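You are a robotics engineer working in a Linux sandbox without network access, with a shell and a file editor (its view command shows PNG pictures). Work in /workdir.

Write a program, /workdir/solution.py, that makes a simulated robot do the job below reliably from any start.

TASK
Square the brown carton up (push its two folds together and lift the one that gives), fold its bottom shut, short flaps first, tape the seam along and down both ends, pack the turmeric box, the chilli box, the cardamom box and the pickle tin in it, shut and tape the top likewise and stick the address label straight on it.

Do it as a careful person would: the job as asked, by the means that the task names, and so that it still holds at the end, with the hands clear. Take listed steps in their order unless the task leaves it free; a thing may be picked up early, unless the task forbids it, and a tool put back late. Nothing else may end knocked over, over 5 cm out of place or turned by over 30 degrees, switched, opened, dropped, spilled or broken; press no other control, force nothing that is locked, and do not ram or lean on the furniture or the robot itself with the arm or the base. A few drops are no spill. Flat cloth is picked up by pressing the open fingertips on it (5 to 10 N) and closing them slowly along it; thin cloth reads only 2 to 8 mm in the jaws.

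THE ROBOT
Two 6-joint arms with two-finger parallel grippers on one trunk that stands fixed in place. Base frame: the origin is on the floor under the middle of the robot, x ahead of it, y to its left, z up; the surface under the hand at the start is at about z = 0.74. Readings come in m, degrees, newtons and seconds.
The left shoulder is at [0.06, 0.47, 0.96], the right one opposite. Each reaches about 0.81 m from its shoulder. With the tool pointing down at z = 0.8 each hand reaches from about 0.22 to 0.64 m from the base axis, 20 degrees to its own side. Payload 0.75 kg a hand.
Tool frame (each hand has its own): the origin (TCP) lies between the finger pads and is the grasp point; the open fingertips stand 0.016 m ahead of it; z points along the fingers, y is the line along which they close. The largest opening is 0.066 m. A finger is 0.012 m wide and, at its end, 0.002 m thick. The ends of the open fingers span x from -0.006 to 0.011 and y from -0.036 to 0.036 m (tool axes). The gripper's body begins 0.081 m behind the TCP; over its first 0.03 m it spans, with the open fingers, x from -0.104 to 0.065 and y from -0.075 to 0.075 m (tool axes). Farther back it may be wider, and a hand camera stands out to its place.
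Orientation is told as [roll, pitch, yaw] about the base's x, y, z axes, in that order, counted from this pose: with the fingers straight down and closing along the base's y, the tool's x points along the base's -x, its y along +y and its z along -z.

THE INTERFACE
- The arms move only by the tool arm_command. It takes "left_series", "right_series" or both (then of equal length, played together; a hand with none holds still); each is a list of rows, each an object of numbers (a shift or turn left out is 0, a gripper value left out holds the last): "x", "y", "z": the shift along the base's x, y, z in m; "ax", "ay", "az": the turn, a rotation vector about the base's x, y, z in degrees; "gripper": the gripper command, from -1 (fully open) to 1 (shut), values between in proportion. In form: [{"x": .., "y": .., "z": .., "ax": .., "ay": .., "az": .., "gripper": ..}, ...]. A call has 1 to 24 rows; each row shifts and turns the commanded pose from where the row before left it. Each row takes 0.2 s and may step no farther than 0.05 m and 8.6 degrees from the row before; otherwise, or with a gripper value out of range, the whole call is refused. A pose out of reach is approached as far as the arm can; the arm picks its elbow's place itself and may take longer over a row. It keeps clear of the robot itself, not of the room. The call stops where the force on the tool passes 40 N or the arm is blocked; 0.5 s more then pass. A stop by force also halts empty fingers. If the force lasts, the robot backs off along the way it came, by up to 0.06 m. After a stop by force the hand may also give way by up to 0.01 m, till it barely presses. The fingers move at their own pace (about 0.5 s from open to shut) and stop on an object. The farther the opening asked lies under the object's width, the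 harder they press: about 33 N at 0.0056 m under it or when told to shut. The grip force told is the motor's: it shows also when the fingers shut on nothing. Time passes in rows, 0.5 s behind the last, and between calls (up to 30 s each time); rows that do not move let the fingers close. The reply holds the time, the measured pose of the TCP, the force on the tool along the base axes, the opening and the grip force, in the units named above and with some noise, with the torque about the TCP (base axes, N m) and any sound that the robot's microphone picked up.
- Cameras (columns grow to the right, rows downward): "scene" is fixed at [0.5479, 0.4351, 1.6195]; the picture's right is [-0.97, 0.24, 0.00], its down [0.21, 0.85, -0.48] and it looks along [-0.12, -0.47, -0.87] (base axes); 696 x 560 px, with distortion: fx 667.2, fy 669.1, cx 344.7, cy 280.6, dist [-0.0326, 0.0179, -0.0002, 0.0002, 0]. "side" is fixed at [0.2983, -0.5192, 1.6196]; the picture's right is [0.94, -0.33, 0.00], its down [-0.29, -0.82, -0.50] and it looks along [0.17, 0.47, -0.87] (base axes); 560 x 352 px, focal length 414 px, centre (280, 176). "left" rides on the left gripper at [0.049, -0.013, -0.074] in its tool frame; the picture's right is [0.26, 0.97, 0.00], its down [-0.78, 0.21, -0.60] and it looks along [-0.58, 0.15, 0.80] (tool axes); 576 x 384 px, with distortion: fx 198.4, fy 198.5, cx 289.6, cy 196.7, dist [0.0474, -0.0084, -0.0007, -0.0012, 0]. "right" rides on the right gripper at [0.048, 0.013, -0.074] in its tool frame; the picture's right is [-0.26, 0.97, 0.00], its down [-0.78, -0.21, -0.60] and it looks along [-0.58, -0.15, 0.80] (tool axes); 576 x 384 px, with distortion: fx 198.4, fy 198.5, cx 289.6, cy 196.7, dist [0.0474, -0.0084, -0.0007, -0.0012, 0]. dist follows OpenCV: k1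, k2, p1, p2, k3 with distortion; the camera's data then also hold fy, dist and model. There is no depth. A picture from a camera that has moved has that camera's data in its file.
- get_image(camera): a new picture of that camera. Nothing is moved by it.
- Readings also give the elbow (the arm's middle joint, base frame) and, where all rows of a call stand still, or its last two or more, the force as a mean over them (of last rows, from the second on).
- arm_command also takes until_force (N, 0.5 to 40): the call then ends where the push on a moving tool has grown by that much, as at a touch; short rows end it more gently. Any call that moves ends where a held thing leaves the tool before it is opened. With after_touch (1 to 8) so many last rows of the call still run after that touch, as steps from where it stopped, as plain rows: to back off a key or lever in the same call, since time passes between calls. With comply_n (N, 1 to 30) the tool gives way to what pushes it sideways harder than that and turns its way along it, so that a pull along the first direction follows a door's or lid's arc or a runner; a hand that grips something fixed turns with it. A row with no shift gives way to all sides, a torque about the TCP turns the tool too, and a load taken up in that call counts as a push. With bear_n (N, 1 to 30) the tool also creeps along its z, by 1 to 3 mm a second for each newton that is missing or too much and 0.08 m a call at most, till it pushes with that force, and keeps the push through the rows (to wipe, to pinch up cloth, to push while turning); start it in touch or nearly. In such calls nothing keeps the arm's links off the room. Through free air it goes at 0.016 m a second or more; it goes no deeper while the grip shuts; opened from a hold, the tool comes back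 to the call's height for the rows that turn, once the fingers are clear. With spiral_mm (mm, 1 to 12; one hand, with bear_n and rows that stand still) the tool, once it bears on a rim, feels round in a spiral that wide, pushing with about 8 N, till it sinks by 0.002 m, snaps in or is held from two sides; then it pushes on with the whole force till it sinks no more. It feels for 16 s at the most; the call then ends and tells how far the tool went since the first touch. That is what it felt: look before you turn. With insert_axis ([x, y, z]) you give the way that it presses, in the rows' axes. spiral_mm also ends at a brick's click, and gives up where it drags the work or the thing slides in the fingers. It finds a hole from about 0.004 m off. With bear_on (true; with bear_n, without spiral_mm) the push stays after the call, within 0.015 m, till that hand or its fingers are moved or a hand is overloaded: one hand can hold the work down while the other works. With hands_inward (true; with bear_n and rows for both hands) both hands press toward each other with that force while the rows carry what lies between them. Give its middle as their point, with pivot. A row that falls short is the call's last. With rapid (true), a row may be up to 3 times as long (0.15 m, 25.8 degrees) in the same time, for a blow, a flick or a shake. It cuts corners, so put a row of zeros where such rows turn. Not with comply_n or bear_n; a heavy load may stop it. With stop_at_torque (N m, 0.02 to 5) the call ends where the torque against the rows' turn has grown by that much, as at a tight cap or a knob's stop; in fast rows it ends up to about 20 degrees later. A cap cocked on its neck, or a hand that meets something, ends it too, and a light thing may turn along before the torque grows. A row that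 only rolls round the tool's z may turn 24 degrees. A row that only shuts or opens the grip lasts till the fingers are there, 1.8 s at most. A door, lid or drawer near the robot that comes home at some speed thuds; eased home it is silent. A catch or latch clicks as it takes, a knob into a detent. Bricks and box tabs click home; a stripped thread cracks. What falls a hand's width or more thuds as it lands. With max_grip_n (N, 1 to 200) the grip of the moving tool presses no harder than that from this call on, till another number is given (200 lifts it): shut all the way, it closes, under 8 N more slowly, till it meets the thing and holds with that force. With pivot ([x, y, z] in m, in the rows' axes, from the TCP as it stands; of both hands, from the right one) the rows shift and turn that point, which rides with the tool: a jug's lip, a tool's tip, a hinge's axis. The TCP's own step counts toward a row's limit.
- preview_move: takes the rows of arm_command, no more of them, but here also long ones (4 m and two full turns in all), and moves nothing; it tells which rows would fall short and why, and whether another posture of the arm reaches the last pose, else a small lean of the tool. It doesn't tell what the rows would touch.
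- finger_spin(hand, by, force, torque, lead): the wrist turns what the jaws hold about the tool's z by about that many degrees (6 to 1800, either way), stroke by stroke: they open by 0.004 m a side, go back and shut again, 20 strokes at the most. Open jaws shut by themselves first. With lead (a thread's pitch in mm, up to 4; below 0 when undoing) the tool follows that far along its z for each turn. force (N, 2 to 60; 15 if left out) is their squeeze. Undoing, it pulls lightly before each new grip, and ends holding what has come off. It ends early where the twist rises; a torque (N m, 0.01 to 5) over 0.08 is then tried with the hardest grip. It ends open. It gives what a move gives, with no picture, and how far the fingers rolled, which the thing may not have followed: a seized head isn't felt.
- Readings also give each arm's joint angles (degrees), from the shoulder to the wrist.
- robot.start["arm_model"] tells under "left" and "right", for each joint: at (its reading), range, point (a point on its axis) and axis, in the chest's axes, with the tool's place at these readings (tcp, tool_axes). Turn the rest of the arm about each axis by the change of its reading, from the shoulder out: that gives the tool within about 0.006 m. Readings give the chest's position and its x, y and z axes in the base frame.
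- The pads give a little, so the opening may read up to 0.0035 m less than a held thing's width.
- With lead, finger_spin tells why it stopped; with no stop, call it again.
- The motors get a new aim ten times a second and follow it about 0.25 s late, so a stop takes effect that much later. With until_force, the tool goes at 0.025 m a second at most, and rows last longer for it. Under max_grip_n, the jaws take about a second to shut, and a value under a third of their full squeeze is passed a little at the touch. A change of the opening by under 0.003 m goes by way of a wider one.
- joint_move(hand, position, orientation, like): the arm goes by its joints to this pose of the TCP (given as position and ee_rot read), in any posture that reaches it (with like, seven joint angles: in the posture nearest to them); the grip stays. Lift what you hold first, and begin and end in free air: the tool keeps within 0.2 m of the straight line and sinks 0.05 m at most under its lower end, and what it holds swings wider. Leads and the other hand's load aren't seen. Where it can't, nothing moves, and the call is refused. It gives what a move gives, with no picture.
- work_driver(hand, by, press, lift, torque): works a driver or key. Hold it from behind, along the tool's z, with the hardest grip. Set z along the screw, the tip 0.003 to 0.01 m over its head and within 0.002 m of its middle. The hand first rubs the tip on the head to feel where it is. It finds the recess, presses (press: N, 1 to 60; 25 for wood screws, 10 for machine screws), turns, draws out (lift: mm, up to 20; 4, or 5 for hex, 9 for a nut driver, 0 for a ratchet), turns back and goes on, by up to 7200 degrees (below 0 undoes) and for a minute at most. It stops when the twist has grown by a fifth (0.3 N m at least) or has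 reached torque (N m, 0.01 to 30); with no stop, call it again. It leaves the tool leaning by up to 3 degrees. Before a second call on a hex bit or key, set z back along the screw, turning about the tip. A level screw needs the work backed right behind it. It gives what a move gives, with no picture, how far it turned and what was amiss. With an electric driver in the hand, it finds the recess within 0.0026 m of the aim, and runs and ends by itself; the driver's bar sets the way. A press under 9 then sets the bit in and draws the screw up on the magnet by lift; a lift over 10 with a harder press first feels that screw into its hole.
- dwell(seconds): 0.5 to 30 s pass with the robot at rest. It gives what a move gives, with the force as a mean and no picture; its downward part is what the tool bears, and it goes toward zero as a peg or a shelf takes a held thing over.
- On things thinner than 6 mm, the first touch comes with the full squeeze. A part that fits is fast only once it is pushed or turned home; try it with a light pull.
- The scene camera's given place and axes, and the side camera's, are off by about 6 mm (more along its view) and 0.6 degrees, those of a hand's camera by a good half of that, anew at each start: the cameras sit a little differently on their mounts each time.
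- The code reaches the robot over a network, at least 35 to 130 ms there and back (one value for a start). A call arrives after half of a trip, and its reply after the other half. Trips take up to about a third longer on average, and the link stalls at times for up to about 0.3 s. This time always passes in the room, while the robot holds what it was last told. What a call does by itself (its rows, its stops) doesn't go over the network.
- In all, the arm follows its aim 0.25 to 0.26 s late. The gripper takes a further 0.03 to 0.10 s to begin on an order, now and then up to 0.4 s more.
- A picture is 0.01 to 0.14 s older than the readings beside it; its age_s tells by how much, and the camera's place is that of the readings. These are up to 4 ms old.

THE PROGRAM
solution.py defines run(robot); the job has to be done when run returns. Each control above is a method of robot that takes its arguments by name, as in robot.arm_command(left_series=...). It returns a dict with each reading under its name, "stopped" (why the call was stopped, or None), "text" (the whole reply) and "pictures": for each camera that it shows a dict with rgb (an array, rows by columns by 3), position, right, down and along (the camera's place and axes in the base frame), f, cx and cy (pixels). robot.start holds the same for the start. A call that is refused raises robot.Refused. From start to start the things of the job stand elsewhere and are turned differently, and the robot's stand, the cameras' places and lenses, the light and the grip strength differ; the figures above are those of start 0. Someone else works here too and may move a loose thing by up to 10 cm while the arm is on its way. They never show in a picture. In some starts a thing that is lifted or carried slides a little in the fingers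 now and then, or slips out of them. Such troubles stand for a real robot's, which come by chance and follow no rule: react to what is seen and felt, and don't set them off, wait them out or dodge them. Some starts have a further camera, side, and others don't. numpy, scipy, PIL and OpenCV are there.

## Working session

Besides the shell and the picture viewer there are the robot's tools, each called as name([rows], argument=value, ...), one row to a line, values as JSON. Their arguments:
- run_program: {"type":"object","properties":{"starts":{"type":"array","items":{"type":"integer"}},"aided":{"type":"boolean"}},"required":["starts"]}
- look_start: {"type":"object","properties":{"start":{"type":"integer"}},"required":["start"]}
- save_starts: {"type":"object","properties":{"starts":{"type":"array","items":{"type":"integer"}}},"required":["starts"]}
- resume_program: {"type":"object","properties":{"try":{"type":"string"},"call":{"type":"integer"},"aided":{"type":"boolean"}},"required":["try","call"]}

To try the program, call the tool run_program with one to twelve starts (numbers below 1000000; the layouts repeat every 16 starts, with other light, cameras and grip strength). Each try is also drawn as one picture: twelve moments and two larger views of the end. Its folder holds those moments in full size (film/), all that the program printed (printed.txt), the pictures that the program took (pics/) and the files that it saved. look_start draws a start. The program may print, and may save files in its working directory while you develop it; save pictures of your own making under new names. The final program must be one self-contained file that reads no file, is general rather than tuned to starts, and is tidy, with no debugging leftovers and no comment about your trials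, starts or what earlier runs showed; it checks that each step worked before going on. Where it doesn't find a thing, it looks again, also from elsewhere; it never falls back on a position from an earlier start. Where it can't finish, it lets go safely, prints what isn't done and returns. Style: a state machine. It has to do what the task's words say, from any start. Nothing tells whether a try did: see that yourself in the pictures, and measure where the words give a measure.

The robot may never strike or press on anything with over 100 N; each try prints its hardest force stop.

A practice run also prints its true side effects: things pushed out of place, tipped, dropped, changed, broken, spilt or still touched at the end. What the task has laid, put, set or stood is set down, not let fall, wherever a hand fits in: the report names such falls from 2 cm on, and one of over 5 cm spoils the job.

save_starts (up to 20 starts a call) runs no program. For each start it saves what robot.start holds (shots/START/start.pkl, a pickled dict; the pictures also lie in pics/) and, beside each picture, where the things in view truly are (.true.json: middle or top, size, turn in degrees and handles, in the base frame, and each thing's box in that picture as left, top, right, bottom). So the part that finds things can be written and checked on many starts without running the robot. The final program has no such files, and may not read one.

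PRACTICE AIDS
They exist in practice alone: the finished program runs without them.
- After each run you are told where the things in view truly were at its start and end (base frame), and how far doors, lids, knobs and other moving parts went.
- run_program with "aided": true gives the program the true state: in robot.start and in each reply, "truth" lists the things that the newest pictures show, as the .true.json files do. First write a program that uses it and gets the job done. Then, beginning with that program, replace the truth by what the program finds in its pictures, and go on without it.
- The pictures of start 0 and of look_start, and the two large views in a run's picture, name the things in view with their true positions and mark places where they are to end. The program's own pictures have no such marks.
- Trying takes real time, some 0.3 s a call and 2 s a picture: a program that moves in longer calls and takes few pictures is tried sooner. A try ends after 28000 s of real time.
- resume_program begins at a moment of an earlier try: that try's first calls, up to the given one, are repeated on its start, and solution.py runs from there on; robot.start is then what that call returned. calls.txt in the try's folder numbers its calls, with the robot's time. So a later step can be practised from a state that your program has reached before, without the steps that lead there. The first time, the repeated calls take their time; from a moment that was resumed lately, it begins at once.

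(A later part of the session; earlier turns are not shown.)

```bash
cd /workdir && cat src/30_things.py
```

```text
# ---------------------------------------------------------------- things

TABLE = 0.74
Table = namedtuple("Table", "height near left")  # with the x of its near edge and the y of its left one


@dataclass
class Thing:
    """Something on the table. Its `solids` are coloured shapes to know it by, the most telling one first."""
    x: float
    y: float
    yaw: float
    table: float

    YAWS = range(-48, 49, 12)  # to try in a search
    AREA = (0.24, 0.74), (-0.25, 0.55)  # to search in
    SPREAD = (0.02, 0.02, 15)  # of its values, from one look to the next

    @property
    def values(self):
        return vec(self.x, self.y, self.yaw)

    def with_values(self, values):
        return replace(self, x=values[0], y=values[1], yaw=values[2])

    @property
    def foot(self):
        return vec(self.x, self.y, self.table)

    def become(self, other):
        """Take on what was seen; gives how far that moves it."""
        moved = norm(other.foot - self.foot) + abs(np.radians(other.yaw - self.yaw)) * self.patch()[1].half.max()
        vars(self).update(vars(other))
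        return moved

    def forms(self):
        """What it may look like after a mishap."""
        return [self]

    def patch(self):
        """The colour and the rough shape to search for."""
        return self.solids()[0]

    def boxes(self):
        """What the arms have to keep clear of."""
        return [box for _, box in self.solids()]


class Flat(Thing):
    """The flat carton, from the middle of the fold that lies on the table; `yaw` points to its top flaps."""
    AREA = (0.24, 0.76), (-0.72, 0.3)
    LONG, SHORT, HALF_HEIGHT = 0.24, 0.17, 0.1365
    corner = 2.0  # how far its outer folds are open

    @property
    def along(self):
        return heading(self.yaw + 90)

    def at(self, along, ahead, up):
        return self.foot + UP * up + self.along * along + heading(self.yaw) * ahead

    def forms(self):
        place = self.x, self.y, wrap(self.yaw, 180), self.table
        return [Flat(*place), Carton(*place)] + [Tube(*place, corner) for corner in (15, 35, 55, 75, 90)]

    def patch(self):
        overhang, half = self.SHORT * cos(self.corner), self.SHORT / 2 * sin(self.corner) + 0.004
        return "card", Box(self.at((self.LONG - overhang) / 2, 0, half), about_z(self.yaw),
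                           vec(self.HALF_HEIGHT, (self.LONG + overhang) / 2, half))

    def solids(self):
        """Each wall, and the strip that its two flaps make."""
        side, ahead = self.SHORT * (UP * sin(self.corner) - self.along * cos(self.corner)), heading(self.yaw)
        folds = [self.at(0, 0, 0.004), self.at(self.LONG, 0, 0.004)]
        folds, found = folds + [fold + side for fold in folds[::-1]], []
        for start, end, half in zip(folds, folds[1:] + folds, (0.0515, 0.0475) * 2):
            axes = np.column_stack([ahead, unit(end - start), np.cross(ahead, unit(end - start))])
            wall = Box((start + end) / 2 - axes[:, 2] * 0.002, axes, vec(half, norm(end - start) / 2, Carton.BOARD / 2))
            found += [("card", wall), ("card", wall._replace(half=wall.half + vec(Carton.FLAP, -Carton.BOARD, 0)))]
        return found


@dataclass
class Tube(Flat):
    """The opened carton, lying on a long wall."""
    corner: float = 90.0

    SPREAD = Thing.SPREAD + (10,)

    @property
    def values(self):
        return vec(self.x, self.y, self.yaw, self.corner)

    def with_values(self, values):
        return replace(super().with_values(values), corner=values[3])


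@dataclass
class Carton(Thing):
    """The standing carton.

    `along` runs down the seam to the end on the robot's left, `across` to the
    far side; `rim` is the height of the upper short flaps' folds.
    """
    upright: bool = False  # on its shut bottom, not on its open top flaps
    corner: float = 90.0  # the angle in the near left corner
    flaps: np.ndarray = field(default_factory=lambda: np.zeros(4))  # how far left, right, near and far are folded in

    LENGTH, WIDTH, DEPTH, FLAP, BOARD = 0.244, 0.174, 0.094, 0.085, 0.0035
    STEP = 0.004  # the long flaps fold this much beyond the short ones
    YAWS, AREA, SPREAD = range(-80, 100, 20), Flat.AREA, Thing.SPREAD + (6, 8, 8, 8, 8)

    @property
    def values(self):
        return vec(self.x, self.y, self.yaw, self.corner, *self.flaps)

    def with_values(self, values):
        return replace(super().with_values(values), corner=values[3], flaps=np.array(values[4:]))

    @property
    def rim(self):
        return self.table + self.DEPTH + self.STEP + (self.BOARD / 2 if self.upright else self.FLAP)

    @property
    def along(self):
        return heading(self.yaw + 90)

    @property
    def across(self):
        return heading(self.yaw)

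    def at(self, along, across, up):
        return vec(self.x, self.y, self.rim + up) + self.along * along + heading(self.yaw + self.corner - 90) * across

    @property
    def taped(self):
        """Whether the long flaps lie flat, as they do by themselves only under tape."""
        return self.flaps[2:].min() > 78

    def forms(self):
        if not self.upright and self.flaps.max() < 20:
            return [self] + Flat(self.x, self.y, 0, self.table).forms()
        turned = [replace(self, upright=True, flaps=np.zeros(4))] if self.taped else []
        return [self] + turned + [replace(self, flaps=vec(*flaps)) for flaps in
                                  ((45, 55, 0, 0), (45, 90, 0, 0), (82, 90, 35, 0), (82, 90, 35, 35), (90, 90, 90, 90))]

    def patch(self):
        half = (self.rim - self.table) / 2
        return "card", Box(self.foot + UP * half, about_z(self.yaw), vec(self.WIDTH / 2, self.LENGTH / 2, half))

    def solids(self):
        """The floor, the four walls, down to the table, and the four upper flaps."""
        walls, flaps = [Box(self.foot + UP * self.BOARD, about_z(self.yaw), vec(0.085, 0.118, self.BOARD / 2))], []
        ends = heading(self.yaw + self.corner)
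        for middle, outwards, width, angle in zip(
                (self.at(self.LENGTH / 2, 0, 0), self.at(-self.LENGTH / 2, 0, 0),
                 self.at(0, -self.WIDTH / 2, self.STEP), self.at(0, self.WIDTH / 2, self.STEP)),
                (ends, -ends, -self.across, self.across), (self.WIDTH, self.WIDTH, self.LENGTH, self.LENGTH),
                self.flaps):
            axes, height = about_z(bearing(outwards)), middle[2] - self.table
            walls.append(Box(middle - UP * height / 2, axes, vec(self.BOARD, width, height) / 2))
            axes = axes @ about_y(-angle)
            flaps.append(Box(middle + axes[:, 2] * self.FLAP / 2, axes,
                             vec(self.BOARD, width - 3 * self.BOARD, self.FLAP) / 2))
        return [("card", panel) for panel in walls + flaps]


class Gun(Thing):
    """The tape gun, from its handle. Its axes run to the nose, to the roll's side, and along the roller."""
    YAWS, AREA = range(-45, 61, 15), ((0.3, 0.85), (-0.85, -0.25))
    ROLLER, GRIP, WEIGHT = vec(0.2355, -0.0325, 0), vec(0.048, 0, -0.007), 4.0
    PARTS = (("red", (0.132, 0.0263, 0.025), (0.0373, 0.0373, 0.001), 24),
             ("red", (0.0076, 0, 0), (0.0647, 0.0098, 0.0147), 4),
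             ("tape", (0.132, 0.0263, 0), (0.0528, 0.0528, 0.0248), 24),
             ("tape", ROLLER, (0.012, 0.012, 0.0248), 12))
    BALLS = np.array([(-0.05, 0, 0, 0.025), (0, 0, 0, 0.025), (0.132, 0.0275, 0, 0.056), (0.225, -0.025, 0, 0.028)])

    @property
    def frame(self):
        return Frame(self.foot + UP * 0.029, about_z(self.yaw))

    @classmethod
    def in_jaws(cls, values):
        """Its frame in tool axes, where it has slid and turned by these values since it was gripped."""
        axes = turn(values[3:]) @ np.diag([1.0, -1, -1])
        return Frame(values[:3] - axes @ cls.GRIP, axes)

    def solids(self, frame=None):
        frame = frame or self.frame
        return [(kind, Box(frame.at(middle), frame.axes, vec(*half), sides)) for kind, middle, half, sides in self.PARTS]

    def boxes(self):
        nose = Box(self.frame.at((0.17, -0.012, 0)), self.frame.axes, vec(0.08, 0.033, 0.029))
        return [box for _, box in self.solids()[1:3]] + [nose]


GOODS = {"turmeric box": ("yellow", (0.09, 0.05, 0.034)), "chilli box": ("red", (0.09, 0.05, 0.034)),
         "cardamom box": ("green", (0.075, 0.045, 0.03)), "pickle tin": ("tin", (0.056, 0.056, 0.042))}

# How a good is gripped: tilted along it, tilted across it, rolled about the fingers, and how far behind its middle.
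Hold = namedtuple("Hold", "tilt aside roll behind", defaults=(0, 0, 0.0))


@dataclass
class Good(Thing):
    """A thing to be packed; the jaws take it across its second size."""
    name: str
    lie: tuple = (0, 1, 2)  # which of its sizes run along it, across it and up

    YAWS, ROUNDING = range(0, 180, 15), 0.00045
    LIES = (0, 1, 2), (0, 2, 1), (1, 2, 0)

    @property
    def size(self):
        return np.take(GOODS[self.name][1], self.lie)

    @property
    def round(self):
        return self.size[0] == self.size[1]

    @property
    def grip_height(self):
        return max(0.025, self.size[2] - 0.025)

    def forms(self):
        return [replace(self, lie=lie) for lie in self.LIES]

    def solids(self):
        kind, size = GOODS[self.name]
        axes = about_z(0 if self.round else self.yaw) @ np.eye(3)[list(self.lie)]
        return [(kind, Box(self.foot + UP * self.size[2] / 2, axes, vec(*size) / 2 - self.ROUNDING,
                           24 if kind == "tin" else 4))]

    def balls(self):
        middle = self.foot + UP * self.size[2] / 2
        reach = heading(self.yaw) * (self.size[0] - self.size[1] * 0.9) / 2
        return np.array([(*(middle + reach * k), self.size[1] * 0.55) for k in (-1, 0, 1)])

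    def turns(self):
        """The same good under each yaw that it looks the same in."""
        return [replace(self, yaw=self.yaw + a) for a in range(0, 360, 30 if self.round else 180)]

    def grasp(self, hold, lift=0.0, opening=None):
        towards = heading(self.yaw)
        axes = turn(towards * hold.aside) @ leaning(towards, hold.tilt) @ about_z(hold.roll)
        tcp = self.foot + UP * (self.grip_height + lift) - towards * hold.behind
        return Goal(tcp + axes @ FINGERTIP, axes, opening)


class Feeder(Thing):
    """The label feeder, from the label's middle; `yaw` points away from the label's free end."""
    LABEL, HEIGHT = vec(0.115, 0.077, 0.0002), 0.0755
    AREA = (0.4, 0.82), (-0.25, 0.55)

    def solids(self):
        return [("paper", Box(self.foot + UP * self.HEIGHT, about_z(self.yaw), self.LABEL / 2))]

    def boxes(self):
        axes = about_z(self.yaw)
        return super().boxes() + [Box(self.foot + axes @ vec(0.026, 0, self.HEIGHT / 2), axes,
                                      vec(0.118, 0.12, self.HEIGHT) / 2)]
```

```bash
cd /workdir && cat src/40_sight.py src/50_bench.py
```

```text
# ---------------------------------------------------------------- sight

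def ramp(value, low, high):
    return np.clip((value - low) / (high - low), 0, 1)


# How well a colour fits each kind, from 0 to 1. It is given by its logarithmic brightness, its
# red over green and its green over blue, each less that of the table.
KINDS = {
    "card": lambda v, r, y: (ramp(r * 0.65 + y * 0.75, 0.09, 0.19) * ramp(r, 0.02, 0.07) * ramp(r, 0.6, 0.5)
                             * ramp(y, 0.9, 0.7) * ramp(v, -1.9, -1.6)),
    "tape": lambda v, r, y: ramp(r * 0.5 + y * 0.85, 0.36, 0.5) * ramp(r, 0.85, 0.7) * ramp(r, 0.1, 0.2),
    "red": lambda v, r, y: ramp(r - 0.6 * np.maximum(y, 0), 0.2, 0.55) * ramp(v, -2.6, -2.3),
    "yellow": lambda v, r, y: ramp(y - 1.8 * np.maximum(r, 0), 0.1, 0.45) * ramp(r, -0.15, -0.05) * ramp(v, -2.2, -1.9),
    "green": lambda v, r, y: ramp(-r, 0.12, 0.35) * ramp(y, -0.2, -0.05) * ramp(v, -2.4, -2.1),
    "tin": lambda v, r, y: ramp(-y - r * 0.5, 0.03, 0.13) * ramp(-r, 1.2, 1.0),
    "paper": lambda v, r, y: ramp(v, -0.65, -0.3) * ramp(r * 0.65 + y * 0.75, 0.14, 0.02),
    "dark": lambda v, r, y: ramp(-v, 0.45, 0.75) * ramp(r * 0.65 + y * 0.75, 0.06, -0.02) * ramp(r, -0.5, -0.35)
    * ramp(y, -0.65, -0.5),
    "table": lambda v, r, y: ramp(np.hypot(r, y), 0.12, 0.07) * ramp(v, -0.6, -0.4),
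}

Marks = namedtuple("Marks", "solid local pixels normals sigma tried")


class Camera:
    """How a camera truly sits, as a shift and turn in its own axes, and the table's colour in it."""
    SPREAD = vec(0.006, 0.006, 0.01, 0.6, 0.6, 0.6)

    def __init__(self, name, arm=None):
        self.name, self.arm = name, arm
        self.seat, self.white = np.zeros(6), None
        self.spread = self.SPREAD * (0.6 if arm else 1)

    def balance(self, views, points):
        """Take the commonest light, pale colour at the points as the table's."""
        seen = [(view, view.project(points)) for view in views if view.camera is self]
        colours = np.log(np.vstack([cv2.blur(view.colours(pixels), (2, 2))[view.holds(pixels)]
                                    for view, pixels in seen]) + 6)
        tints = colours - colours.mean(axis=1, keepdims=True)
        tinted, blue = np.ptp(tints, axis=1), colours[:, 2]
        chosen = tinted < np.median(tinted[blue >= np.percentile(blue, 75)]) + 0.12
        chosen &= blue > np.percentile(blue, 90) - 0.3
        unclipped = colours.max(axis=1) < np.log(256)
        if unclipped[chosen].mean() > 0.1:
            chosen &= unclipped
        self.white = np.median(tints[chosen], axis=0) + np.median(colours[chosen].mean(axis=1))


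class View:
    """One picture."""

    def __init__(self, camera, picture):
        self.camera = camera
        self.rgb = np.asarray(picture["rgb"], np.float32)
        self.given = vec(*picture["position"]), np.column_stack([picture[k] for k in ("right", "down", "along")])
        self.focal = vec(picture["f"], picture.get("fy", picture["f"]))
        self.centre = vec(picture["cx"], picture["cy"])
        self.lens = vec(*picture.get("dist", np.zeros(5)))
        if camera.arm:
            self.angles = camera.arm.reading
            self.hand_as_read = camera.arm.chain(self.angles)[2:]
        self.locate()

    def locate(self):
        """Work out the true place and axes from the present calibration."""
        place, axes = self.given
        if self.camera.arm:
            self.hand = self.camera.arm.chain(self.angles + self.camera.arm.offset)[2:]
            twist = self.hand[1] @ self.hand_as_read[1].T
            place, axes = self.hand[0] + twist @ (place - self.hand_as_read[0]), twist @ axes
        self.place, self.axes = place + axes @ self.camera.seat[:3], axes @ turn(self.camera.seat[3:])

    def project(self, points):
        seen = (points - self.place) @ self.axes
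        x, y = np.moveaxis(seen[..., :2] / np.maximum(seen[..., 2:], 1e-3), -1, 0)
        k1, k2, p1, p2, k3 = self.lens
        r2 = np.minimum(x * x + y * y, 4)
        gain, xy = 1 + r2 * (k1 + r2 * (k2 + r2 * k3)), np.clip(x * y, -2, 2)
        return self.centre + self.focal * np.stack([x * gain + 2 * p1 * xy + p2 * (r2 + 2 * np.minimum(x * x, 4)),
                                                    y * gain + 2 * p2 * xy + p1 * (r2 + 2 * np.minimum(y * y, 4))], -1)

    def holds(self, pixels, margin=3):
        return np.all((pixels > margin) & (pixels < vec(*self.rgb.shape[1::-1]) - 1 - margin), axis=-1)

    def colours(self, pixels):
        """The colours at a table of pixel places."""
        return cv2.remap(self.rgb, np.clip(pixels, -9, 9999).astype(np.float32), None, cv2.INTER_LINEAR,
                         borderMode=cv2.BORDER_REPLICATE)

    def likeness(self, kind, colours):
        red, green, blue = np.moveaxis(np.log(colours + 6) - self.camera.white, -1, 0)
        return KINDS[kind]((red + green + blue) / 3, red - green, green - blue)

    def deeper_brown(self, points, outwards):
        """For rows of four points on a face of card: by how much the inner two are the browner; NaN where hidden."""
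        pixels = self.project(points)
        colours = self.colours(pixels)
        brown = np.log((colours[..., 0] + 6) / (colours[..., 2] + 6))
        plain = self.holds(pixels) & (self.likeness("card", colours) + self.likeness("tape", colours) > 0.6)
        facing = unit(self.place - points[0, 0]) @ outwards > 0.2
        return np.where(plain.all(axis=1) & facing, brown[:, 1:3].min(axis=1) - brown[:, ::3].mean(axis=1), np.nan)

    def outline(self, solids):
        """Points on the outline of the coloured solids: solid, place in it, place, tangent and way out."""
        found = []
        for index, (kind, solid) in enumerate(solids):
            spacing = max(0.003, 4 * norm(solid.middle - self.place) / self.focal[0], solid.half.max() / 15)
            local, tangents = solid.outline(self.place, spacing)
            points = solid.at(local)
            out = np.cross(tangents, points - self.place)
            out *= (np.sign(np.sum(out * (points - solid.middle), axis=1)) / np.linalg.norm(out, axis=1))[:, None]
            free = self.holds(self.project(points))
            for other_kind, other in solids:
                if other is not solid and other_kind == kind:
                    free &= ~other.hit(self.place, points + out * 0.001)
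            found.append((np.full(free.sum(), index), local[free], points[free], tangents[free], out[free]))
        return [np.concatenate(column) for column in zip(*found)]

    def find_edges(self, solids, reach):
        """Look across the solids' outline, as far as `reach`, for where their colour ends."""
        solid, local, points, tangents, out = self.outline(solids)
        if not len(solid):
            return Marks(solid, local, local[:, :2], local[:, :2], local[:, 0], 0)
        pixels = self.project(points)
        normals = (self.project(points + tangents * 1e-4) - pixels)[:, ::-1] * vec(1, -1)
        normals /= np.linalg.norm(normals, axis=1, keepdims=True) + 1e-12
        scale = np.sum((self.project(points + out * 1e-4) - pixels) * normals, axis=1) / 1e-4
        normals, scale = normals * np.sign(scale)[:, None], np.abs(scale)
        stride = normals * np.maximum(0.5, reach * scale / 12)[:, None]
        colours = self.colours(pixels[:, None] + np.arange(-18, 19)[:, None] * stride[:, None])
        like, dark = np.zeros(colours.shape[:2]), self.likeness("dark", colours)
        kinds = np.array([kind for kind, _ in solids])[solid]
        for kind in set(kinds):
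            like[kinds == kind] = self.likeness(kind, colours[kinds == kind])
        steps = np.arange(-12, 13)
        fall = np.stack([like[:, k + 13:k + 18].mean(axis=1) - like[:, k + 19:k + 24].mean(axis=1) for k in steps], 1)
        shiny = np.log(colours[kinds == "tin"] + 20)  # shows any colour, so any sharp step counts
        fall[kinds == "tin"] = np.tanh(np.linalg.norm(shiny[:, 4:-8] - shiny[:, 8:-4], axis=2) / 0.4)
        best = np.argmax(fall - np.abs(steps) / 60, axis=1)
        rows, window = np.arange(len(best))[:, None], best[:, None] + np.arange(13)
        near = colours[rows, window]
        contrast = near[:, :4].mean(axis=1) - near[:, -4:].mean(axis=1)
        slope = np.maximum(np.einsum("nkc,nc->nk", near[:, 1:-3] - near[:, 3:-1], contrast), 0) ** 2 + 1e-6
        pixels = pixels + stride * (steps[best] + slope @ np.arange(-4, 5) / slope.sum(axis=1))[:, None]
        within, without = dark[:, 12:18].mean(axis=1), dark[:, 19:25].mean(axis=1)
        clear = np.select([kinds == "paper", kinds == "tin"], [within < 0.8, without < 0.5], within + without < 0.5)
        good = (fall[rows[:, 0], best] > 0.4) & self.holds(pixels)
        good &= (kinds == "paper") | (dark[rows, window[:, 8:]].mean(axis=1) < 0.4)
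        return Marks(solid[good], local[good], pixels[good], normals[good], np.hypot(0.5, scale[good] * 0.0008),
                     int(np.sum(clear | good)))

    def misfit(self, solids, marks):
        """How far the solids' outline lies from the marks, in standard errors."""
        middles, spans = (np.array(column)[marks.solid] for column in zip(*[(s.middle, s.axes * s.half) for _, s in solids]))
        pixels = self.project(middles + np.einsum("nij,nj->ni", spans, marks.local))
        return np.sum((pixels - marks.pixels) * marks.normals, axis=1) / marks.sigma


class Fit(namedtuple("Fit", "values doubt support count")):
    """Values with their standard errors; the share of the outline in plain view, and the points, that lie on edges."""

    @property
    def merit(self):
        return self.count * self.support

    @property
    def sure(self):
        return self.support > 0.5 and self.count >= 20 and self.doubt[:2].max() < 0.003


def fit(build, start, spread, views, reaches, guess=None):
    """Adjust the values that `build` makes coloured solids from, till their outlines lie on edges in the views."""
    start, spread = np.asarray(start, float), np.asarray(spread, float)
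    moved = np.zeros(len(start)) if guess is None else (guess - start) / spread
    for reach in reaches:
        solids = build(start + moved * spread)
        marks = [view.find_edges(solids, reach) for view in views]

        def misfit(change):
            changed = build(start + (moved + change) * spread)
            return np.concatenate([view.misfit(changed, m) for view, m in zip(views, marks)])
        errors, change = misfit(0), np.zeros(len(start))
        slopes = np.column_stack([(misfit(d) - errors) / 0.01 for d in np.eye(len(start)) * 0.01])
        for tolerance in np.geomspace(reach / 0.0015, max(1.5, reach / 0.008), 6):
            weights = 0.15 / (1 + ((errors + slopes @ change) / tolerance) ** 2) ** 2
            normal = (slopes.T * weights) @ slopes + np.eye(len(start))
            change = -np.linalg.solve(normal, (slopes.T * weights) @ errors + moved)
        moved += change
    count = int(np.sum(np.abs(errors + slopes @ change) < 2.5))
    return Fit(start + moved * spread, np.sqrt(np.diag(np.linalg.inv(normal))) * spread,
               count / (sum(m.tried for m in marks) + 5), count)



class Eyes:
    """The cameras, and finding things with them."""
    CELL = 0.004  # of the maps that are searched

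    def __init__(self, body):
        self.body = body
        arms = {arm.name: arm for arm in body.arms}
        self.cameras = {name: Camera(name, arms.get(name))
                        for name in sorted({"scene", *arms, *body.robot.start["pictures"]})}

    def look(self, *arms, fixed=True):
        """New views from the hands of these arms and from the fixed cameras."""
        return [View(camera, self.body.robot.get_image(camera=name)["pictures"][name])
                for name, camera in self.cameras.items() if (camera.arm in arms if camera.arm else fixed)]

    def balance(self, views, points):
        for camera in self.cameras.values():
            camera.balance(views, points)

    def grid(self, area, height):
        x, y = np.meshgrid(*[np.arange(low, high, self.CELL) for low, high in area])
        return np.dstack([x, y, np.full(x.shape, height)])

    @staticmethod
    def overlay(views, points, kind):
        """What the views agree on at a grid of points: a colour, and edges as numbers of twice their slope's angle."""
        colour, edges, plain, held = 0, 0, 0.3, 0.5
        for view in views:
            pixels = view.project(points)
            colours, inside = view.colours(pixels), view.holds(pixels)
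            weight = inside * (1 if kind in ("tin", "paper") else 1 - view.likeness("dark", colours))
            down, across = np.gradient(np.log(colours + 20), axis=(0, 1))
            edge = np.sum((across + 1j * down) ** 2, axis=2)
            colour, plain = colour + weight * view.likeness(kind, colours), plain + weight
            edges, held = edges + inside * edge / (np.abs(edge) + 0.01), held + inside
        return colour / plain - 0.3 * ramp(plain, 0.3, 1), edges / held

    def find_table(self, things, views):
        """The table's near and left edge: the plainest straight lines beyond the things on it."""
        height, near, left = things[0].table, min(thing.x for thing in things), max(thing.y for thing in things)
        points = self.grid(((0.16, near - 0.01), (-0.7, left)), height)
        lines = self.overlay(views, points, "card")[1].real.mean(axis=0)
        near = points[0, lines.argmax(), 0] if lines.max() > 0.2 else near - 0.03
        points = self.grid(((near, near + 0.2), (left + 0.02, left + 0.3)), height)
        lines = -self.overlay(views, points, "card")[1].real.mean(axis=1)
        return Table(height, near, points[lines.argmax(), 0, 1] if lines.max() > 0.12 else left + 0.03)

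    def guesses(self, thing, views, others=()):
        """Where the views, laid over each other at the thing's height, show its colour and outline; best first."""
        kind, patch = thing.patch()
        points = self.grid(thing.AREA, patch.middle[2] + (0 if kind == "card" else patch.half[2]))
        colour, edges = self.overlay(views, points, kind)
        free = np.all([box.distance(points) > 0.01 for box in others] + [points[..., 0] > 0], axis=0)
        reach = self.CELL * (norm(patch.half[:2]) // self.CELL + 3)
        near, found = self.grid([(-reach, reach + 1e-6)] * 2, 0), []
        for yaw in thing.YAWS:
            turned = replace(thing, x=0, y=0, yaw=yaw)
            patch = turned.patch()[1]
            face = ramp(-patch._replace(middle=NONE, half=patch.half + UP).distance(near), -self.CELL, self.CELL)
            down, across = np.gradient(face)
            rim = (across + 1j * down) ** 2
            score = free * (cv2.filter2D(colour, -1, face / face.sum()) / 2 + (
                cv2.filter2D(edges.real, -1, rim.real) + cv2.filter2D(edges.imag, -1, rim.imag)) / np.abs(rim).sum())
            x, y, _ = points[np.unravel_index(score.argmax(), score.shape)] - patch.middle
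            found.append((score.max(), replace(turned, x=x, y=y)))
        return [guess for _, guess in sorted(found, key=lambda item: -item[0])]

    @staticmethod
    def refine(thing, views, reaches=(0.016, 0.008, 0.004)):
        found = fit(lambda values: thing.with_values(values).solids(), thing.values, thing.SPREAD, views, reaches)
        return thing.with_values(found.values), found

    def search(self, thing, views, others=()):
        """The thing where it fits the views best, and that fit."""
        near, found = self.refine(thing, views)
        if found.sure and found.support > 0.75:
            return near, found
        fits = [self.refine(guess, views, (0.03, 0.016, 0.008, 0.004))
                for guess in [thing] + self.guesses(thing, views, others)[:7]]
        far, best = max(fits, key=lambda pair: pair[1].merit)
        if best.merit < 1.1 * found.merit:
            return near, found
        return replace(far, yaw=thing.yaw + wrap(far.yaw - thing.yaw, 180)), best

    def calibrate(self, things, views, reaches):
        """Fit the joints' offsets, the cameras' seats, the table's height and the things to all views at once."""
        arms, cameras = self.body.arms, list(self.cameras.values())

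        def placed(values):
            parts = iter(np.split(values, np.cumsum([6] * (2 + len(cameras)) + [3] * len(things))))
            for arm in arms:
                arm.offset = next(parts)
            for camera in cameras:
                camera.seat = next(parts)
            for view in views:
                view.locate()
            return [replace(thing.with_values(part), table=values[-1]) for thing, part in zip(things, parts)]
        known = ([(np.zeros(6), arm.OFFSET_SPREAD, arm.offset) for arm in arms]
                 + [(np.zeros(6), camera.spread, camera.seat) for camera in cameras]
                 + [(thing.values, thing.SPREAD, thing.values) for thing in things] + [([TABLE], [0.004], [things[0].table])])
        start, spread, guess = map(np.concatenate, zip(*known))
        found = fit(lambda values: [solid for thing in placed(values) for solid in thing.solids()],
                    start, spread, views, reaches, guess)
        return placed(found.values), found


# ---------------------------------------------------------------- the bench

class Bench:
    """The robot, what it knows of the things before it, and how it keeps that up to date."""
    # Pairs of postures, left and right, that look at the table with the joints turned far apart.
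    TOUR = np.array([((70, -13, 142, -86, 29, -69), (34, -1, 122, 37, 33, 46)),
                     ((75, 13, 116, -65, 50, -76), (-41, -31, 162, 71, 49, 138)),
                     ((76, 22, 102, -65, 45, -83), (-64, 10, 143, 57, 89, 89)),
                     ((7, 19, 106, 63, 62, -137), (-49, 17, 126, 60, 91, 84)),
                     ((39, 47, 46, 2, 91, -32), (66, -1, 126, -51, 56, -7)),
                     ((61, 11, 99, -2, 32, 13), (65, -4, 123, -48, 44, -105)),
                     ((-4, 21, 115, 77, 71, 100), (30, 31, 65, -8, 91, -79)),
                     ((-6, 22, 96, 66, 86, 80), (-20, 24, 93, 45, 92, -85))], float)
    # Such pairs that pass over the standing carton.
    HIGH_TOUR = np.array([((40, 0, 80, 0, 112, 0), (-10, 0, 78, 0, 112, 0)),
                          ((20, 22, 55, 0, 108, -70), (32, 0, 78, 0, 114, 0)),
                          ((62, 24, 50, 0, 112, 60), (12, 22, 52, 0, 110, -75))], float)

    def __init__(self, robot):
        self.body = Body(robot, self.obstacles)
        self.left, self.right = self.arms = self.body.arms
        self.eyes = Eyes(self.body)
        self.table = Table(TABLE, 0.2, 0.6)
        self.things = {}

    @property
    def carton(self):
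        return self.things["carton"]

    @property
    def goods(self):
        """Those that lie on the table."""
        return [thing for name, thing in self.things.items() if name in GOODS]

    def obstacles(self, *but):
        """Boxes round the robot's platform, the table and the things on it."""
        boxes = [Box(vec(0, 0, 0.6), np.eye(3), vec(0.17, 0.7, 0.23))]
        if "table" not in but:
            boxes.append(Box(vec(0.8, 0, self.table.height - 0.1), np.eye(3), vec(0.6, 1.2, 0.1)))
        return boxes + [box for name, thing in self.things.items() if name not in but for box in thing.boxes()]

    def tour(self, stops):
        """Views from all round; the hands have to be high."""
        rest = Body.REST, Body.REST
        self.body.swing_both(*rest)
        views = self.eyes.look(*self.arms)
        for postures in stops:
            self.body.swing_both(*postures)
            views += self.eyes.look(*self.arms, fixed=False)
        self.body.swing_both(*rest)
        return views + self.eyes.look()

    def survey(self):
        """Find all things and, by the flat carton and them, the true places of the hands and cameras."""
        eyes, views = self.eyes, self.tour(self.TOUR)
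        eyes.balance(views, eyes.grid(((0.34, 0.6), (-0.7, 0.35)), TABLE))
        things, _ = eyes.calibrate(eyes.guesses(Flat(0, 0, 0, TABLE), views)[:1], views, (0.06, 0.04, 0.02, 0.01, 0.005))
        nowhere = 0, 0, 0, things[0].table
        wanted = {"feeder": Feeder(*nowhere), "gun": Gun(*nowhere), **{name: Good(*nowhere, name) for name in GOODS}}
        missing = []
        for name, thing in wanted.items():
            thing, found = eyes.search(thing, views, [box for other in things for box in other.boxes()])
            things.append(thing)
            missing += [] if found.sure else [name]
        things, _ = eyes.calibrate(things, views, (0.006, 0.004, 0.003))
        for arm in self.arms:
            self.body.start_afresh(arm)
        missing += [] if eyes.refine(things[0], views, (0.003,))[1].support > 0.8 else ["carton"]
        if missing:
            raise Trouble("the %s was not found" % missing[-1])
        self.things = dict(zip(["carton", *wanted], things))
        self.table = eyes.find_table(things, views)

    def others(self, name):
        """Boxes in which a thing is not to be searched for."""
        return self.obstacles(name, "table", "carton") if name in GOODS else ()

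    def update(self, name, views):
        """Find a thing anew in the views; gives how far it has moved, or None if they do not show it."""
        thing = self.things[name]
        seen, found = self.eyes.search(thing, views, self.others(name))
        return thing.become(seen) if found.sure else None

    def see(self, name, *arms):
        """Look for a thing from these hands and the fixed cameras; gives how far it has moved."""
        views = self.eyes.look(*(arms or self.arms))
        moved = self.update(name, views)
        if moved is None:
            raise Trouble("the %s is not in sight" % name)
        return moved

    def look_round(self):
        """Find all things anew, in whatever form they now have; gives the names of those that do not show."""
        views, lost = self.tour(self.HIGH_TOUR), []
        for name, thing in self.things.items():
            seen, found = max((self.eyes.search(form, views, self.others(name)) for form in thing.forms()),
                              key=lambda pair: pair[1].merit * pair[1].support)
            if found.sure:
                self.things[name] = seen
            else:
                lost.append(name)
        return lost

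    def reach(self, name, plans, **options):
        """Take hands to the start of the best path that their plans offer for a thing, following it if it has moved."""
        for _ in range(3):
            paths = {arm: self.body.approach(arm, plan(), name, **options) for arm, plan in plans.items()}
            moved = self.see(name, *(() if name == "carton" else plans))
            if moved < 0.0015:
                return paths
            if moved < 0.015:
                return {arm: self.body.approach(arm, plan(), name, **options) for arm, plan in plans.items()}
        raise Trouble("the %s does not stay in place" % name)

    def reach_one(self, name, arm, plan, **options):
        return self.reach(name, {arm: plan}, **options)[arm]

    def reach_both(self, plan):
        """As `reach`, for both hands at the carton; gives pairs of goals."""
        return list(zip(*self.reach("carton", {arm: partial(plan, arm) for arm in self.arms}).values()))

    def move_both(self, pairs, **options):
        self.body.move(*map(list, zip(*pairs)), **options)
```

```bash
cd /workdir && sed -n 1,330p src/60_job.py
```

```text
# ---------------------------------------------------------------- the goods

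class GoodsWork(Bench):
    """Picking the goods up and putting them down."""
    HOLDS = [Hold(tilt, aside, roll) for tilt in (0, 20, 38) for aside in (0, -12, 12, -22, 22) for roll in (0, 180)]

    @staticmethod
    def way_down(good, hold):
        """From where the hand's camera sees a good, over it, to the grip."""
        grip = good.grasp(hold)
        return [good.grasp(hold, 0.035, WIDE).shifted(-grip.axes[:, 2] * 0.035), good.grasp(hold, 0.035), grip]

    def room_at(self, arm, good, hold):
        return arm.room_along(self.way_down(good, hold)[::2], self.obstacles(good.name, "table"))

    def lift_good(self, arm, turned, hold):
        """Pick up a good, turned as given, where it is seen to lie; False if it no longer lies about there."""
        body, good = self.body, self.things[turned.name]
        good.become(turned)
        body.approach(arm, [self.way_down(good, hold)], good.name)
        if self.see(good.name, arm) > 0.012:
            return False
        _, above, grip = self.way_down(good, hold)
        body.move_one(arm, above, step=0.015)
        body.correct(arm)
        body.move_one(arm, grip, step=0.008)
        body.move_one(arm, Goal(opening=0))
        if abs(arm.width - good.size[1]) > 0.007:
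            raise Trouble("the %s is not in the jaws" % good.name)
        hand = arm.hand
        arm.hold(self.things.pop(good.name), 1.2, np.c_[(good.balls()[:, :3] - hand.place) @ hand.axes, np.full(3, 0.022)])
        self.grip = hold
        body.move_one(arm, good.grasp(hold, 0.065), step=0.02)
        return True

    def put_down(self, arm, spot):
        body = self.body
        body.approach(arm, [[spot.grasp(self.grip, 0.05), spot.grasp(self.grip)]], spot.name)
        body.move_one(arm, spot.grasp(self.grip, -0.002), step=0.012)
        arm.hold(None)
        self.things[spot.name] = spot
        body.move_one(arm, Goal(opening=WIDE))
        body.move_one(arm, spot.grasp(self.grip, 0.065), step=0.02)

    def free_spots(self, good):
        """Places on the table for a good, each with the room round it."""
        boxes, table = self.obstacles(good.name, "table"), self.table
        for x in np.arange(table.near + 0.05, 0.57, 0.02):
            for y in np.arange(table.left - 0.045, -0.06, -0.02):
                for yaw in [good.yaw] + [bearing(vec(x, y, 0) - arm.shoulder) for arm in self.arms]:
                    spot = replace(good, x=x, y=y, yaw=yaw)
                    room = clearance(spot.balls(), boxes)
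                    if room > 0.016:
                        yield room, spot

    def grips(self, arm, good):
        """The ways to take a good, each with its room; best first."""
        found = [(min(self.room_at(arm, turned, hold), 0.015) - (hold.tilt + 3 * abs(hold.aside)) / 1e4, turned, hold)
                 for turned in good.turns() for hold in self.HOLDS if not (good.round and hold.aside)]
        return sorted((grip for grip in found if grip[0] > -0.014), key=lambda grip: -grip[0])[:10]

    def relocate(self, good, spots):
        """Take a good to the first of the spots that a hand can take it to; False if there is none."""
        for arm, other in (self.arms, self.arms[::-1]):
            for _, turned, hold in self.grips(arm, good):
                ends = (end for spot in spots for end in sorted(spot.turns(), key=lambda s: abs(wrap(s.yaw - turned.yaw)))[:2])
                end = next((end for end in ends if self.room_at(arm, end, hold) > 0.008), None)
                if end:
                    self.body.rest(other)
                    if self.lift_good(arm, turned, hold):
                        self.put_down(arm, end)
                    return True
        return False

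    @staticmethod
    def in_the_way(good, keep_out, margin):
        balls, boxes = keep_out
        return min(clearance(balls, good.boxes()), clearance(good.balls(), boxes)) < margin

    def park(self, goods, keep_out):
        """Put one of the goods where it is not in the way, or else nearer to the left hand."""
        for good in sorted(goods, key=lambda g: -g.y):
            spots = [spot for _, spot in sorted(self.free_spots(good),
                                                key=lambda pair: norm(pair[1].foot - good.foot) / 8 - min(pair[0], 0.035))]
            if self.relocate(good, [spot for spot in spots if not self.in_the_way(spot, keep_out, 0.028)][:120]):
                return True
            reach = min(norm(good.foot - self.left.shoulder) - 0.05, 0.66)
            if self.relocate(good, [spot for spot in spots if norm(spot.foot - self.left.shoulder) < reach][:120]):
                return True
        return False

    def packing_grip(self, good, hold):
        """The good, turned as the right hand best takes it for packing; None where it cannot."""
        room, turned = max(((min(self.room_at(self.right, turned, hold), 0.02) - abs(wrap(turned.yaw - 65)) / 1e5, turned)
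                            for turned in good.turns()), key=lambda grip: grip[0])
        return turned if room > 0.006 else None

    def hand_over(self, goods, hold):
        """Put one of the goods where the right hand can take it."""
        handy = vec(self.carton.x - 0.03, 0.03, self.table.height)
        for good in goods:
            spots = sorted(self.free_spots(good), key=lambda pair: norm(pair[1].foot - handy) - min(pair[0], 0.05))
            if self.relocate(good, [spot for _, spot in spots[:150] if self.room_at(self.right, spot, hold) > 0.014]):
                return True
        return False

    def put_inside(self, along, side):
        """Set the good in the right hand on the carton's floor, beside its near or far wall."""
        body, arm, c, good = self.body, self.right, self.carton, self.right.held

        def inside(short, out, lift):
            axes = turn(-c.along * 24 * side) @ leaning(c.along, self.grip.tilt)
            return Goal(c.at(along - short, out * side, good.grip_height + 0.008 - c.DEPTH + lift) + axes @ FINGERTIP, axes)
        self.reach_one("carton", arm, lambda: [[inside(0.015, 0.029, 0.2), inside(0.015, 0.029, 0)]])
        body.move(right=inside(0.015, 0.029, 0.13), step=0.025)
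        body.correct(arm)
        body.move(right=[inside(0.015, 0.029, 0.055), inside(0.015, 0.038, 0.04), inside(0.015, 0.038, 0.01),
                         inside(0, 0.038, 0.006), inside(0, 0.038, 0)], step=0.01)
        if arm.width < 0.02:
            raise Trouble("the %s has slipped out" % good.name)
        if arm.now.place[2] > arm.goal.place[2] + 0.02:
            raise Trouble("the %s does not go down" % good.name)
        arm.hold(None)
        body.move(right=Goal(opening=min(good.size[1] + 0.012, WIDE)))
        body.move(right=[inside(0.008, 0.034, 0.04), inside(0.012, 0.034, 0.2)], step=0.02)


# ---------------------------------------------------------------- the carton

class CartonWork(Bench):
    """Moving, squaring, folding and turning the carton."""

    @property
    def work_place(self):
        """Where the carton is shut and taped: well on the table and in reach of both hands."""
        return Carton(np.clip(self.table.near + 0.115, 0.41, 0.427), -0.19, 27, self.table.height)

    @property
    def packing_place(self):
        return Carton(0.44, -0.22, 0, self.table.height, upright=True)

    @staticmethod
    def at_fold(flat, arm, along, up, tilt):
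        return Goal(flat.at(along, -0.01, up), leaning(arm.sign * flat.along, tilt), 0.05)

    def squaring_way(self, flat, arm, beyond=0.0):
        """Where a hand goes while it opens the flat carton."""
        left = ((0.256, 0.04, 18), (0.256, 0.002, 18), (0.234 - beyond, 0.002, 18), (0.24, 0.01, 36),
                (0.242, 0.014, 45), (0.244, 0.017, 54))
        right = (-0.186, 0.04, 22), (-0.186, 0.004, 22), (-0.128, 0.055, 17), (-0.09, 0.15, 10), (0.07, 0.17, 22)
        return [self.at_fold(flat, arm, *step) for step in (left if arm is self.left else right)]

    def goods_keep_out(self, site):
        """Balls round the left hand, and boxes round the carton, while it is opened at a site and stood up."""
        hand = [self.left.balls(q, 0.05) for goal in self.squaring_way(site, self.left)[1::3]
                for q in self.left.postures(goal)[:1]]
        swept = [site.with_values(values).patch()[1] for values in np.linspace(self.carton.values, site.values, 4)[1:]]
        standing = self.work_place.patch()[1]._replace(half=vec(0.11, 0.19, 0.3))
        return np.vstack(hand), ([] if site is self.carton else swept) + [standing]

    def suits(self, site, margin):
        """Whether the carton can be opened at a site once the goods are out of the way."""
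        fixed = self.obstacles("carton", "table", *GOODS)
        rim = np.array([(*site.at(along, ahead, 0.02), 0) for along in np.linspace(-0.17, 0.24, 15) for ahead in (0, 0.1365)])
        return (min(site.at(along, 0, 0)[0] for along in (-0.17, 0.24)) > self.table.near + 0.04 + margin
                and abs(site.yaw) < 22 and clearance(rim, fixed) > 0.008 + margin
                and all(arm.room_along(self.squaring_way(site, arm, 1.5 * margin), fixed, 12 + 300 * margin) > margin / 2
                        for arm in self.arms))

    def squaring_site(self):
        """The site for opening the carton that takes the least dragging and clearing, and the goods in its way."""
        flat, best = self.carton, None
        moves = [vec(x / 50, y / 50, 0) for x in range(-8, 4) for y in range(-7, 9)]
        for effort, move in sorted(((norm(m) + 0.03 * m.any(), m) for m in moves), key=lambda pair: pair[0]):
            site, margin = (flat.with_values(flat.values + move), 0.01) if effort else (flat, 0)
            if (best is None or effort < best[0]) and self.suits(site, margin):
                keep_out = self.goods_keep_out(site)
                goods = [good for good in self.goods if self.in_the_way(good, keep_out, 0.005 + margin)]
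                effort += sum(1 if good.name in self.stuck else 0.05 for good in goods)
                if best is None or effort < best[0]:
                    best = effort, site, goods
        if not best:
            raise Trouble("there is no room to open the carton")
        return best[1:]

    def drag_flat(self, site):
        """Press the open fingertips on the middle of the flat carton and slide it to a site."""
        flat = self.carton

        def plan():
            middle = flat.at(0.03, 0, 0.014)
            shift = site.at(0.03, 0, 0.014) - middle
            for tilt in (0, 15, 28):
                on = Goal(middle, leaning(heading(bearing(middle - self.right.shoulder)), tilt), WIDE)
                sliding = on.pushing(unit(shift) * 4 - UP * 12)
                yield [on.shifted(UP * 0.05), on, on.pushing(-UP * 12), sliding, sliding.shifted(shift),
                       on.shifted(shift), on.shifted(shift + UP * 0.06)]
        self.body.move(right=self.reach_one("carton", self.right, plan)[1:], step=0.008)
        flat.become(site)
        self.see("carton")

    def open_flat(self):
        """Push the folds together till the carton buckles, and lift the right one."""
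        body, flat = self.body, self.carton
        left, right = (partial(self.at_fold, flat, arm) for arm in self.arms)

        def span():
            return norm(self.left.now.place - self.right.now.place)
        self.reach_both(lambda arm: [self.squaring_way(flat, arm)])
        body.move([left(0.256, 0.002, 18), left(0.244, 0.002, 18)], right(-0.186, 0.004, 22), step=0.008)
        body.move(right=right(-0.148, 0.006, 22), step=0.004)
        shut = span()
        body.move(left(0.236, 0.017, 52), right(-0.128, 0.055, 17), step=0.003)
        for more in (0.006, 0.014, 0.022):
            body.move(left(0.238 - more / 2, 0.018, 54 + more * 200), right(-0.128 + more, 0.075, 25), step=0.004)
            if shut - span() > 0.007:
                break
        else:
            body.move([left(0.244, 0.004, 18), left(0.256, 0.004, 18)],
                      [right(-0.16, 0.006, 22), right(-0.186, 0.006, 22)], step=0.006)
            raise Trouble("the carton did not open")

    def at_folds(self, corner, lift, gap=0.0):
        """Both hands at the folds of the carton opened so far; past square its left fold rises."""
        flat, tipped = self.carton, max(corner - 90, 0)
        along = flat.LONG * (1 - cos(tipped)) - flat.SHORT * cos(corner - tipped) - 0.005 - gap
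        return (self.at_fold(flat, self.left, flat.LONG + 0.003 + gap, lift + flat.LONG * sin(tipped), 53),
                self.at_fold(flat, self.right, along, lift / 2 - 0.004 + flat.SHORT * sin(corner - tipped), 10 + tipped / 4))

    def bend_square(self, start):
        """Bend the carton as far past square as it goes, so that it stays open, and let it spring back."""
        flat = self.carton
        self.move_both([self.at_folds(corner, 0.018) for corner in np.linspace(start, 139, 9)], step=0.01)
        self.move_both([self.at_folds(corner, 0.005) for corner in (120, 105, 90, 75)] + [self.at_folds(60, 0.005, 0.02)],
                       step=0.012)
        self.things["carton"] = Tube(flat.x, flat.y, flat.yaw, flat.table, 68)
        self.body.move(self.left.by(UP * 0.05), self.right.by(UP * 0.05))
        self.see("carton")

    @staticmethod
    def at_end(arm, middle, along, tilt, roll, gap=0.0):
        """A hand that presses both fingertips on its end of the carton, or stands off from it by a gap."""
        inwards = arm.sign * along
        return Goal(middle - inwards * (Carton.LENGTH / 2 + 0.002 + gap), leaning(inwards, tilt) @ about_z(arm.sign * roll),
                    0.06, NONE if gap else inwards * 4.5)

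    def carry_carton(self, plan, new):
        """Follow a plan that closes in on the carton, carries it till it stands as `new` does, and lets it go."""
        pairs = self.reach_both(plan)
        self.move_both(pairs[1:3], step=0.006)
        self.move_both(pairs[3:-2], step=0.012)
        self.things["carton"] = new
        self.move_both(pairs[-2:], step=0.006)
        self.body.move(*(arm.first_possible([[arm.back(0.03)], [arm.goal]]) for arm in self.arms))
        self.see("carton")

    def stand_up(self):
        """Press the opened carton square between level hands, and stand it on its top flaps."""
        tube, new = self.carton, self.work_place

        def plan(arm):
            goal = partial(self.at_end, arm)
            first = tube.at(tube.LONG / 2, 0, 0.123 + arm.sign * 0.005)
            last = new.foot + new.across * (0.034 + arm.sign * 0.005) + UP * tube.HALF_HEIGHT
            high = new.foot + vec(0.01, 0, 0.21)
            overhang = max(arm.sign * tube.SHORT * cos(tube.corner), 0)
            for roll in (-90, 90):
                rolling = carried(goal(high + UP * arm.sign * 0.005, LEFT, 90, roll), high, (NONE, LEFT * 90))
                yield ([goal(first, tube.along, 90, roll, gap) for gap in (0.025 + overhang, 1e-4, 0)]
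                       + [goal(first + UP * 0.04, tube.along, 90, roll)] + rolling
                       + [goal(last + UP * up, new.along, 75, roll + 90, gap) for up, gap in ((0.03, 0), (0, 0), (0, 0.02))])
        self.carry_carton(plan, new)

    def shift_carton(self, place):
        """Take the carton by its ends, square it, and put it at the given place."""
        c = self.carton
        place = replace(place, yaw=np.clip(place.yaw, c.yaw - 35, c.yaw + 35))

        def plan(arm):
            goal, first = partial(self.at_end, arm), c.at(0, 0, -0.03)
            last, facing = first + place.foot - c.foot, heading(c.yaw + c.corner)
            first = first + (facing - c.along) * arm.sign * c.LENGTH / 2
            for tilt in (65, 50, 80, 40):
                yield [step.pushing(step.push * (1.4 if c.upright else 0.6)) for step in
                       [goal(first + UP * up, facing, tilt, 0, gap) for up, gap in ((0, 0.03), (0, 1e-4), (0, 0), (0.01, 0))]
                       + [goal(last + UP * up, place.along, tilt, 0, gap) for up, gap in ((0.01, 0), (0, 0), (0, 0.025))]]
        self.carry_carton(plan, replace(c, x=place.x, y=place.y, yaw=place.yaw, corner=90))

    def fold_short_flaps(self):
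        """Fold both in; the left hand stays on its flap, and the right one creases its own so that it stays down."""
        body, c = self.body, self.carton

        def arc(arm, angle):
            return Goal(c.at(-arm.sign * (0.123 - 0.06 * sin(angle)), 0, 0.006 * sin(angle) + 0.06 * cos(angle)),
                        leaning(arm.sign * c.along, 63 - 13 * arm.sign), 0.06)
        self.move_both(self.reach_both(lambda arm: [[arc(arm, a) for a in (-20, 0, 20, 45, 65, 82)]])[1:], step=0.01)
        c.flaps[:2] = 94, max(c.flaps[1], 52)
        on = Goal(c.at(0.08, 0.04, 0.01))
        body.move(left=[Goal(c.at(0.1, 0, 0.05)), Goal(c.at(0.1, 0.04, 0.05), None, 0.035), Goal(c.at(0.082, 0.04, 0.025)),
                        on, on.pushing(-UP * 7)], step=0.012)
        body.move(right=[arc(self.right, 112), Goal(c.at(-0.07, 0, 0.04)), Goal(c.at(-0.11, 0, 0.09))], step=0.015)
        creasing = self.reach_one("carton", self.right, lambda: [[
            Goal(c.at(-0.12, 0.015, 0.06), leaning(c.across, 15), WIDE),
            Goal(c.at(-0.118, 0.015, 0)), Goal(c.at(-0.12, 0.015, -0.03))]])
        body.move(right=creasing[1:], step=0.01)
        body.move(right=Goal(opening=0))
        creased = self.right.width < 0.012
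        c.flaps[1] = 91
        body.move(right=Goal(opening=WIDE))
        body.move(right=[Goal(c.at(-0.118, 0.015, 0.03)), Goal(c.at(-0.15, 0, 0.09))])
        if not creased:
            raise Trouble("the right short flap is not creased")

    def crease_long_flap(self, arm):
        """The right hand takes the near flap by its right end, the left the far flap by its left end, and folds it."""
        body, c, flap = self.body, self.carton, 2 if arm is self.right else 3

        def grip(side, angle, out=0.06, opening=None):
            spoke = UP * cos(angle) + arm.sign * c.across * sin(angle)
            return Goal(c.at(-arm.sign * 0.088, -arm.sign * c.WIDTH / 2, c.STEP) + spoke * out,
                        tool_axes(arm.sign * c.along, side * spoke), opening)
        folding = self.reach_one("carton", arm, lambda: [
            [grip(side, c.flaps[flap], 0.12, 0.04)] + [grip(side, a) for a in np.linspace(c.flaps[flap], 72, 13)]
            for side in (-1, 1)])[1:]
        body.move_one(arm, folding[0], step=0.015)
        body.move_one(arm, Goal(opening=0))
        if not 0.001 < arm.width < 0.006:
            raise Trouble("the long flap is not in the jaws")
        body.move_one(arm, folding[1:])
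        c.flaps[flap] = 70
```

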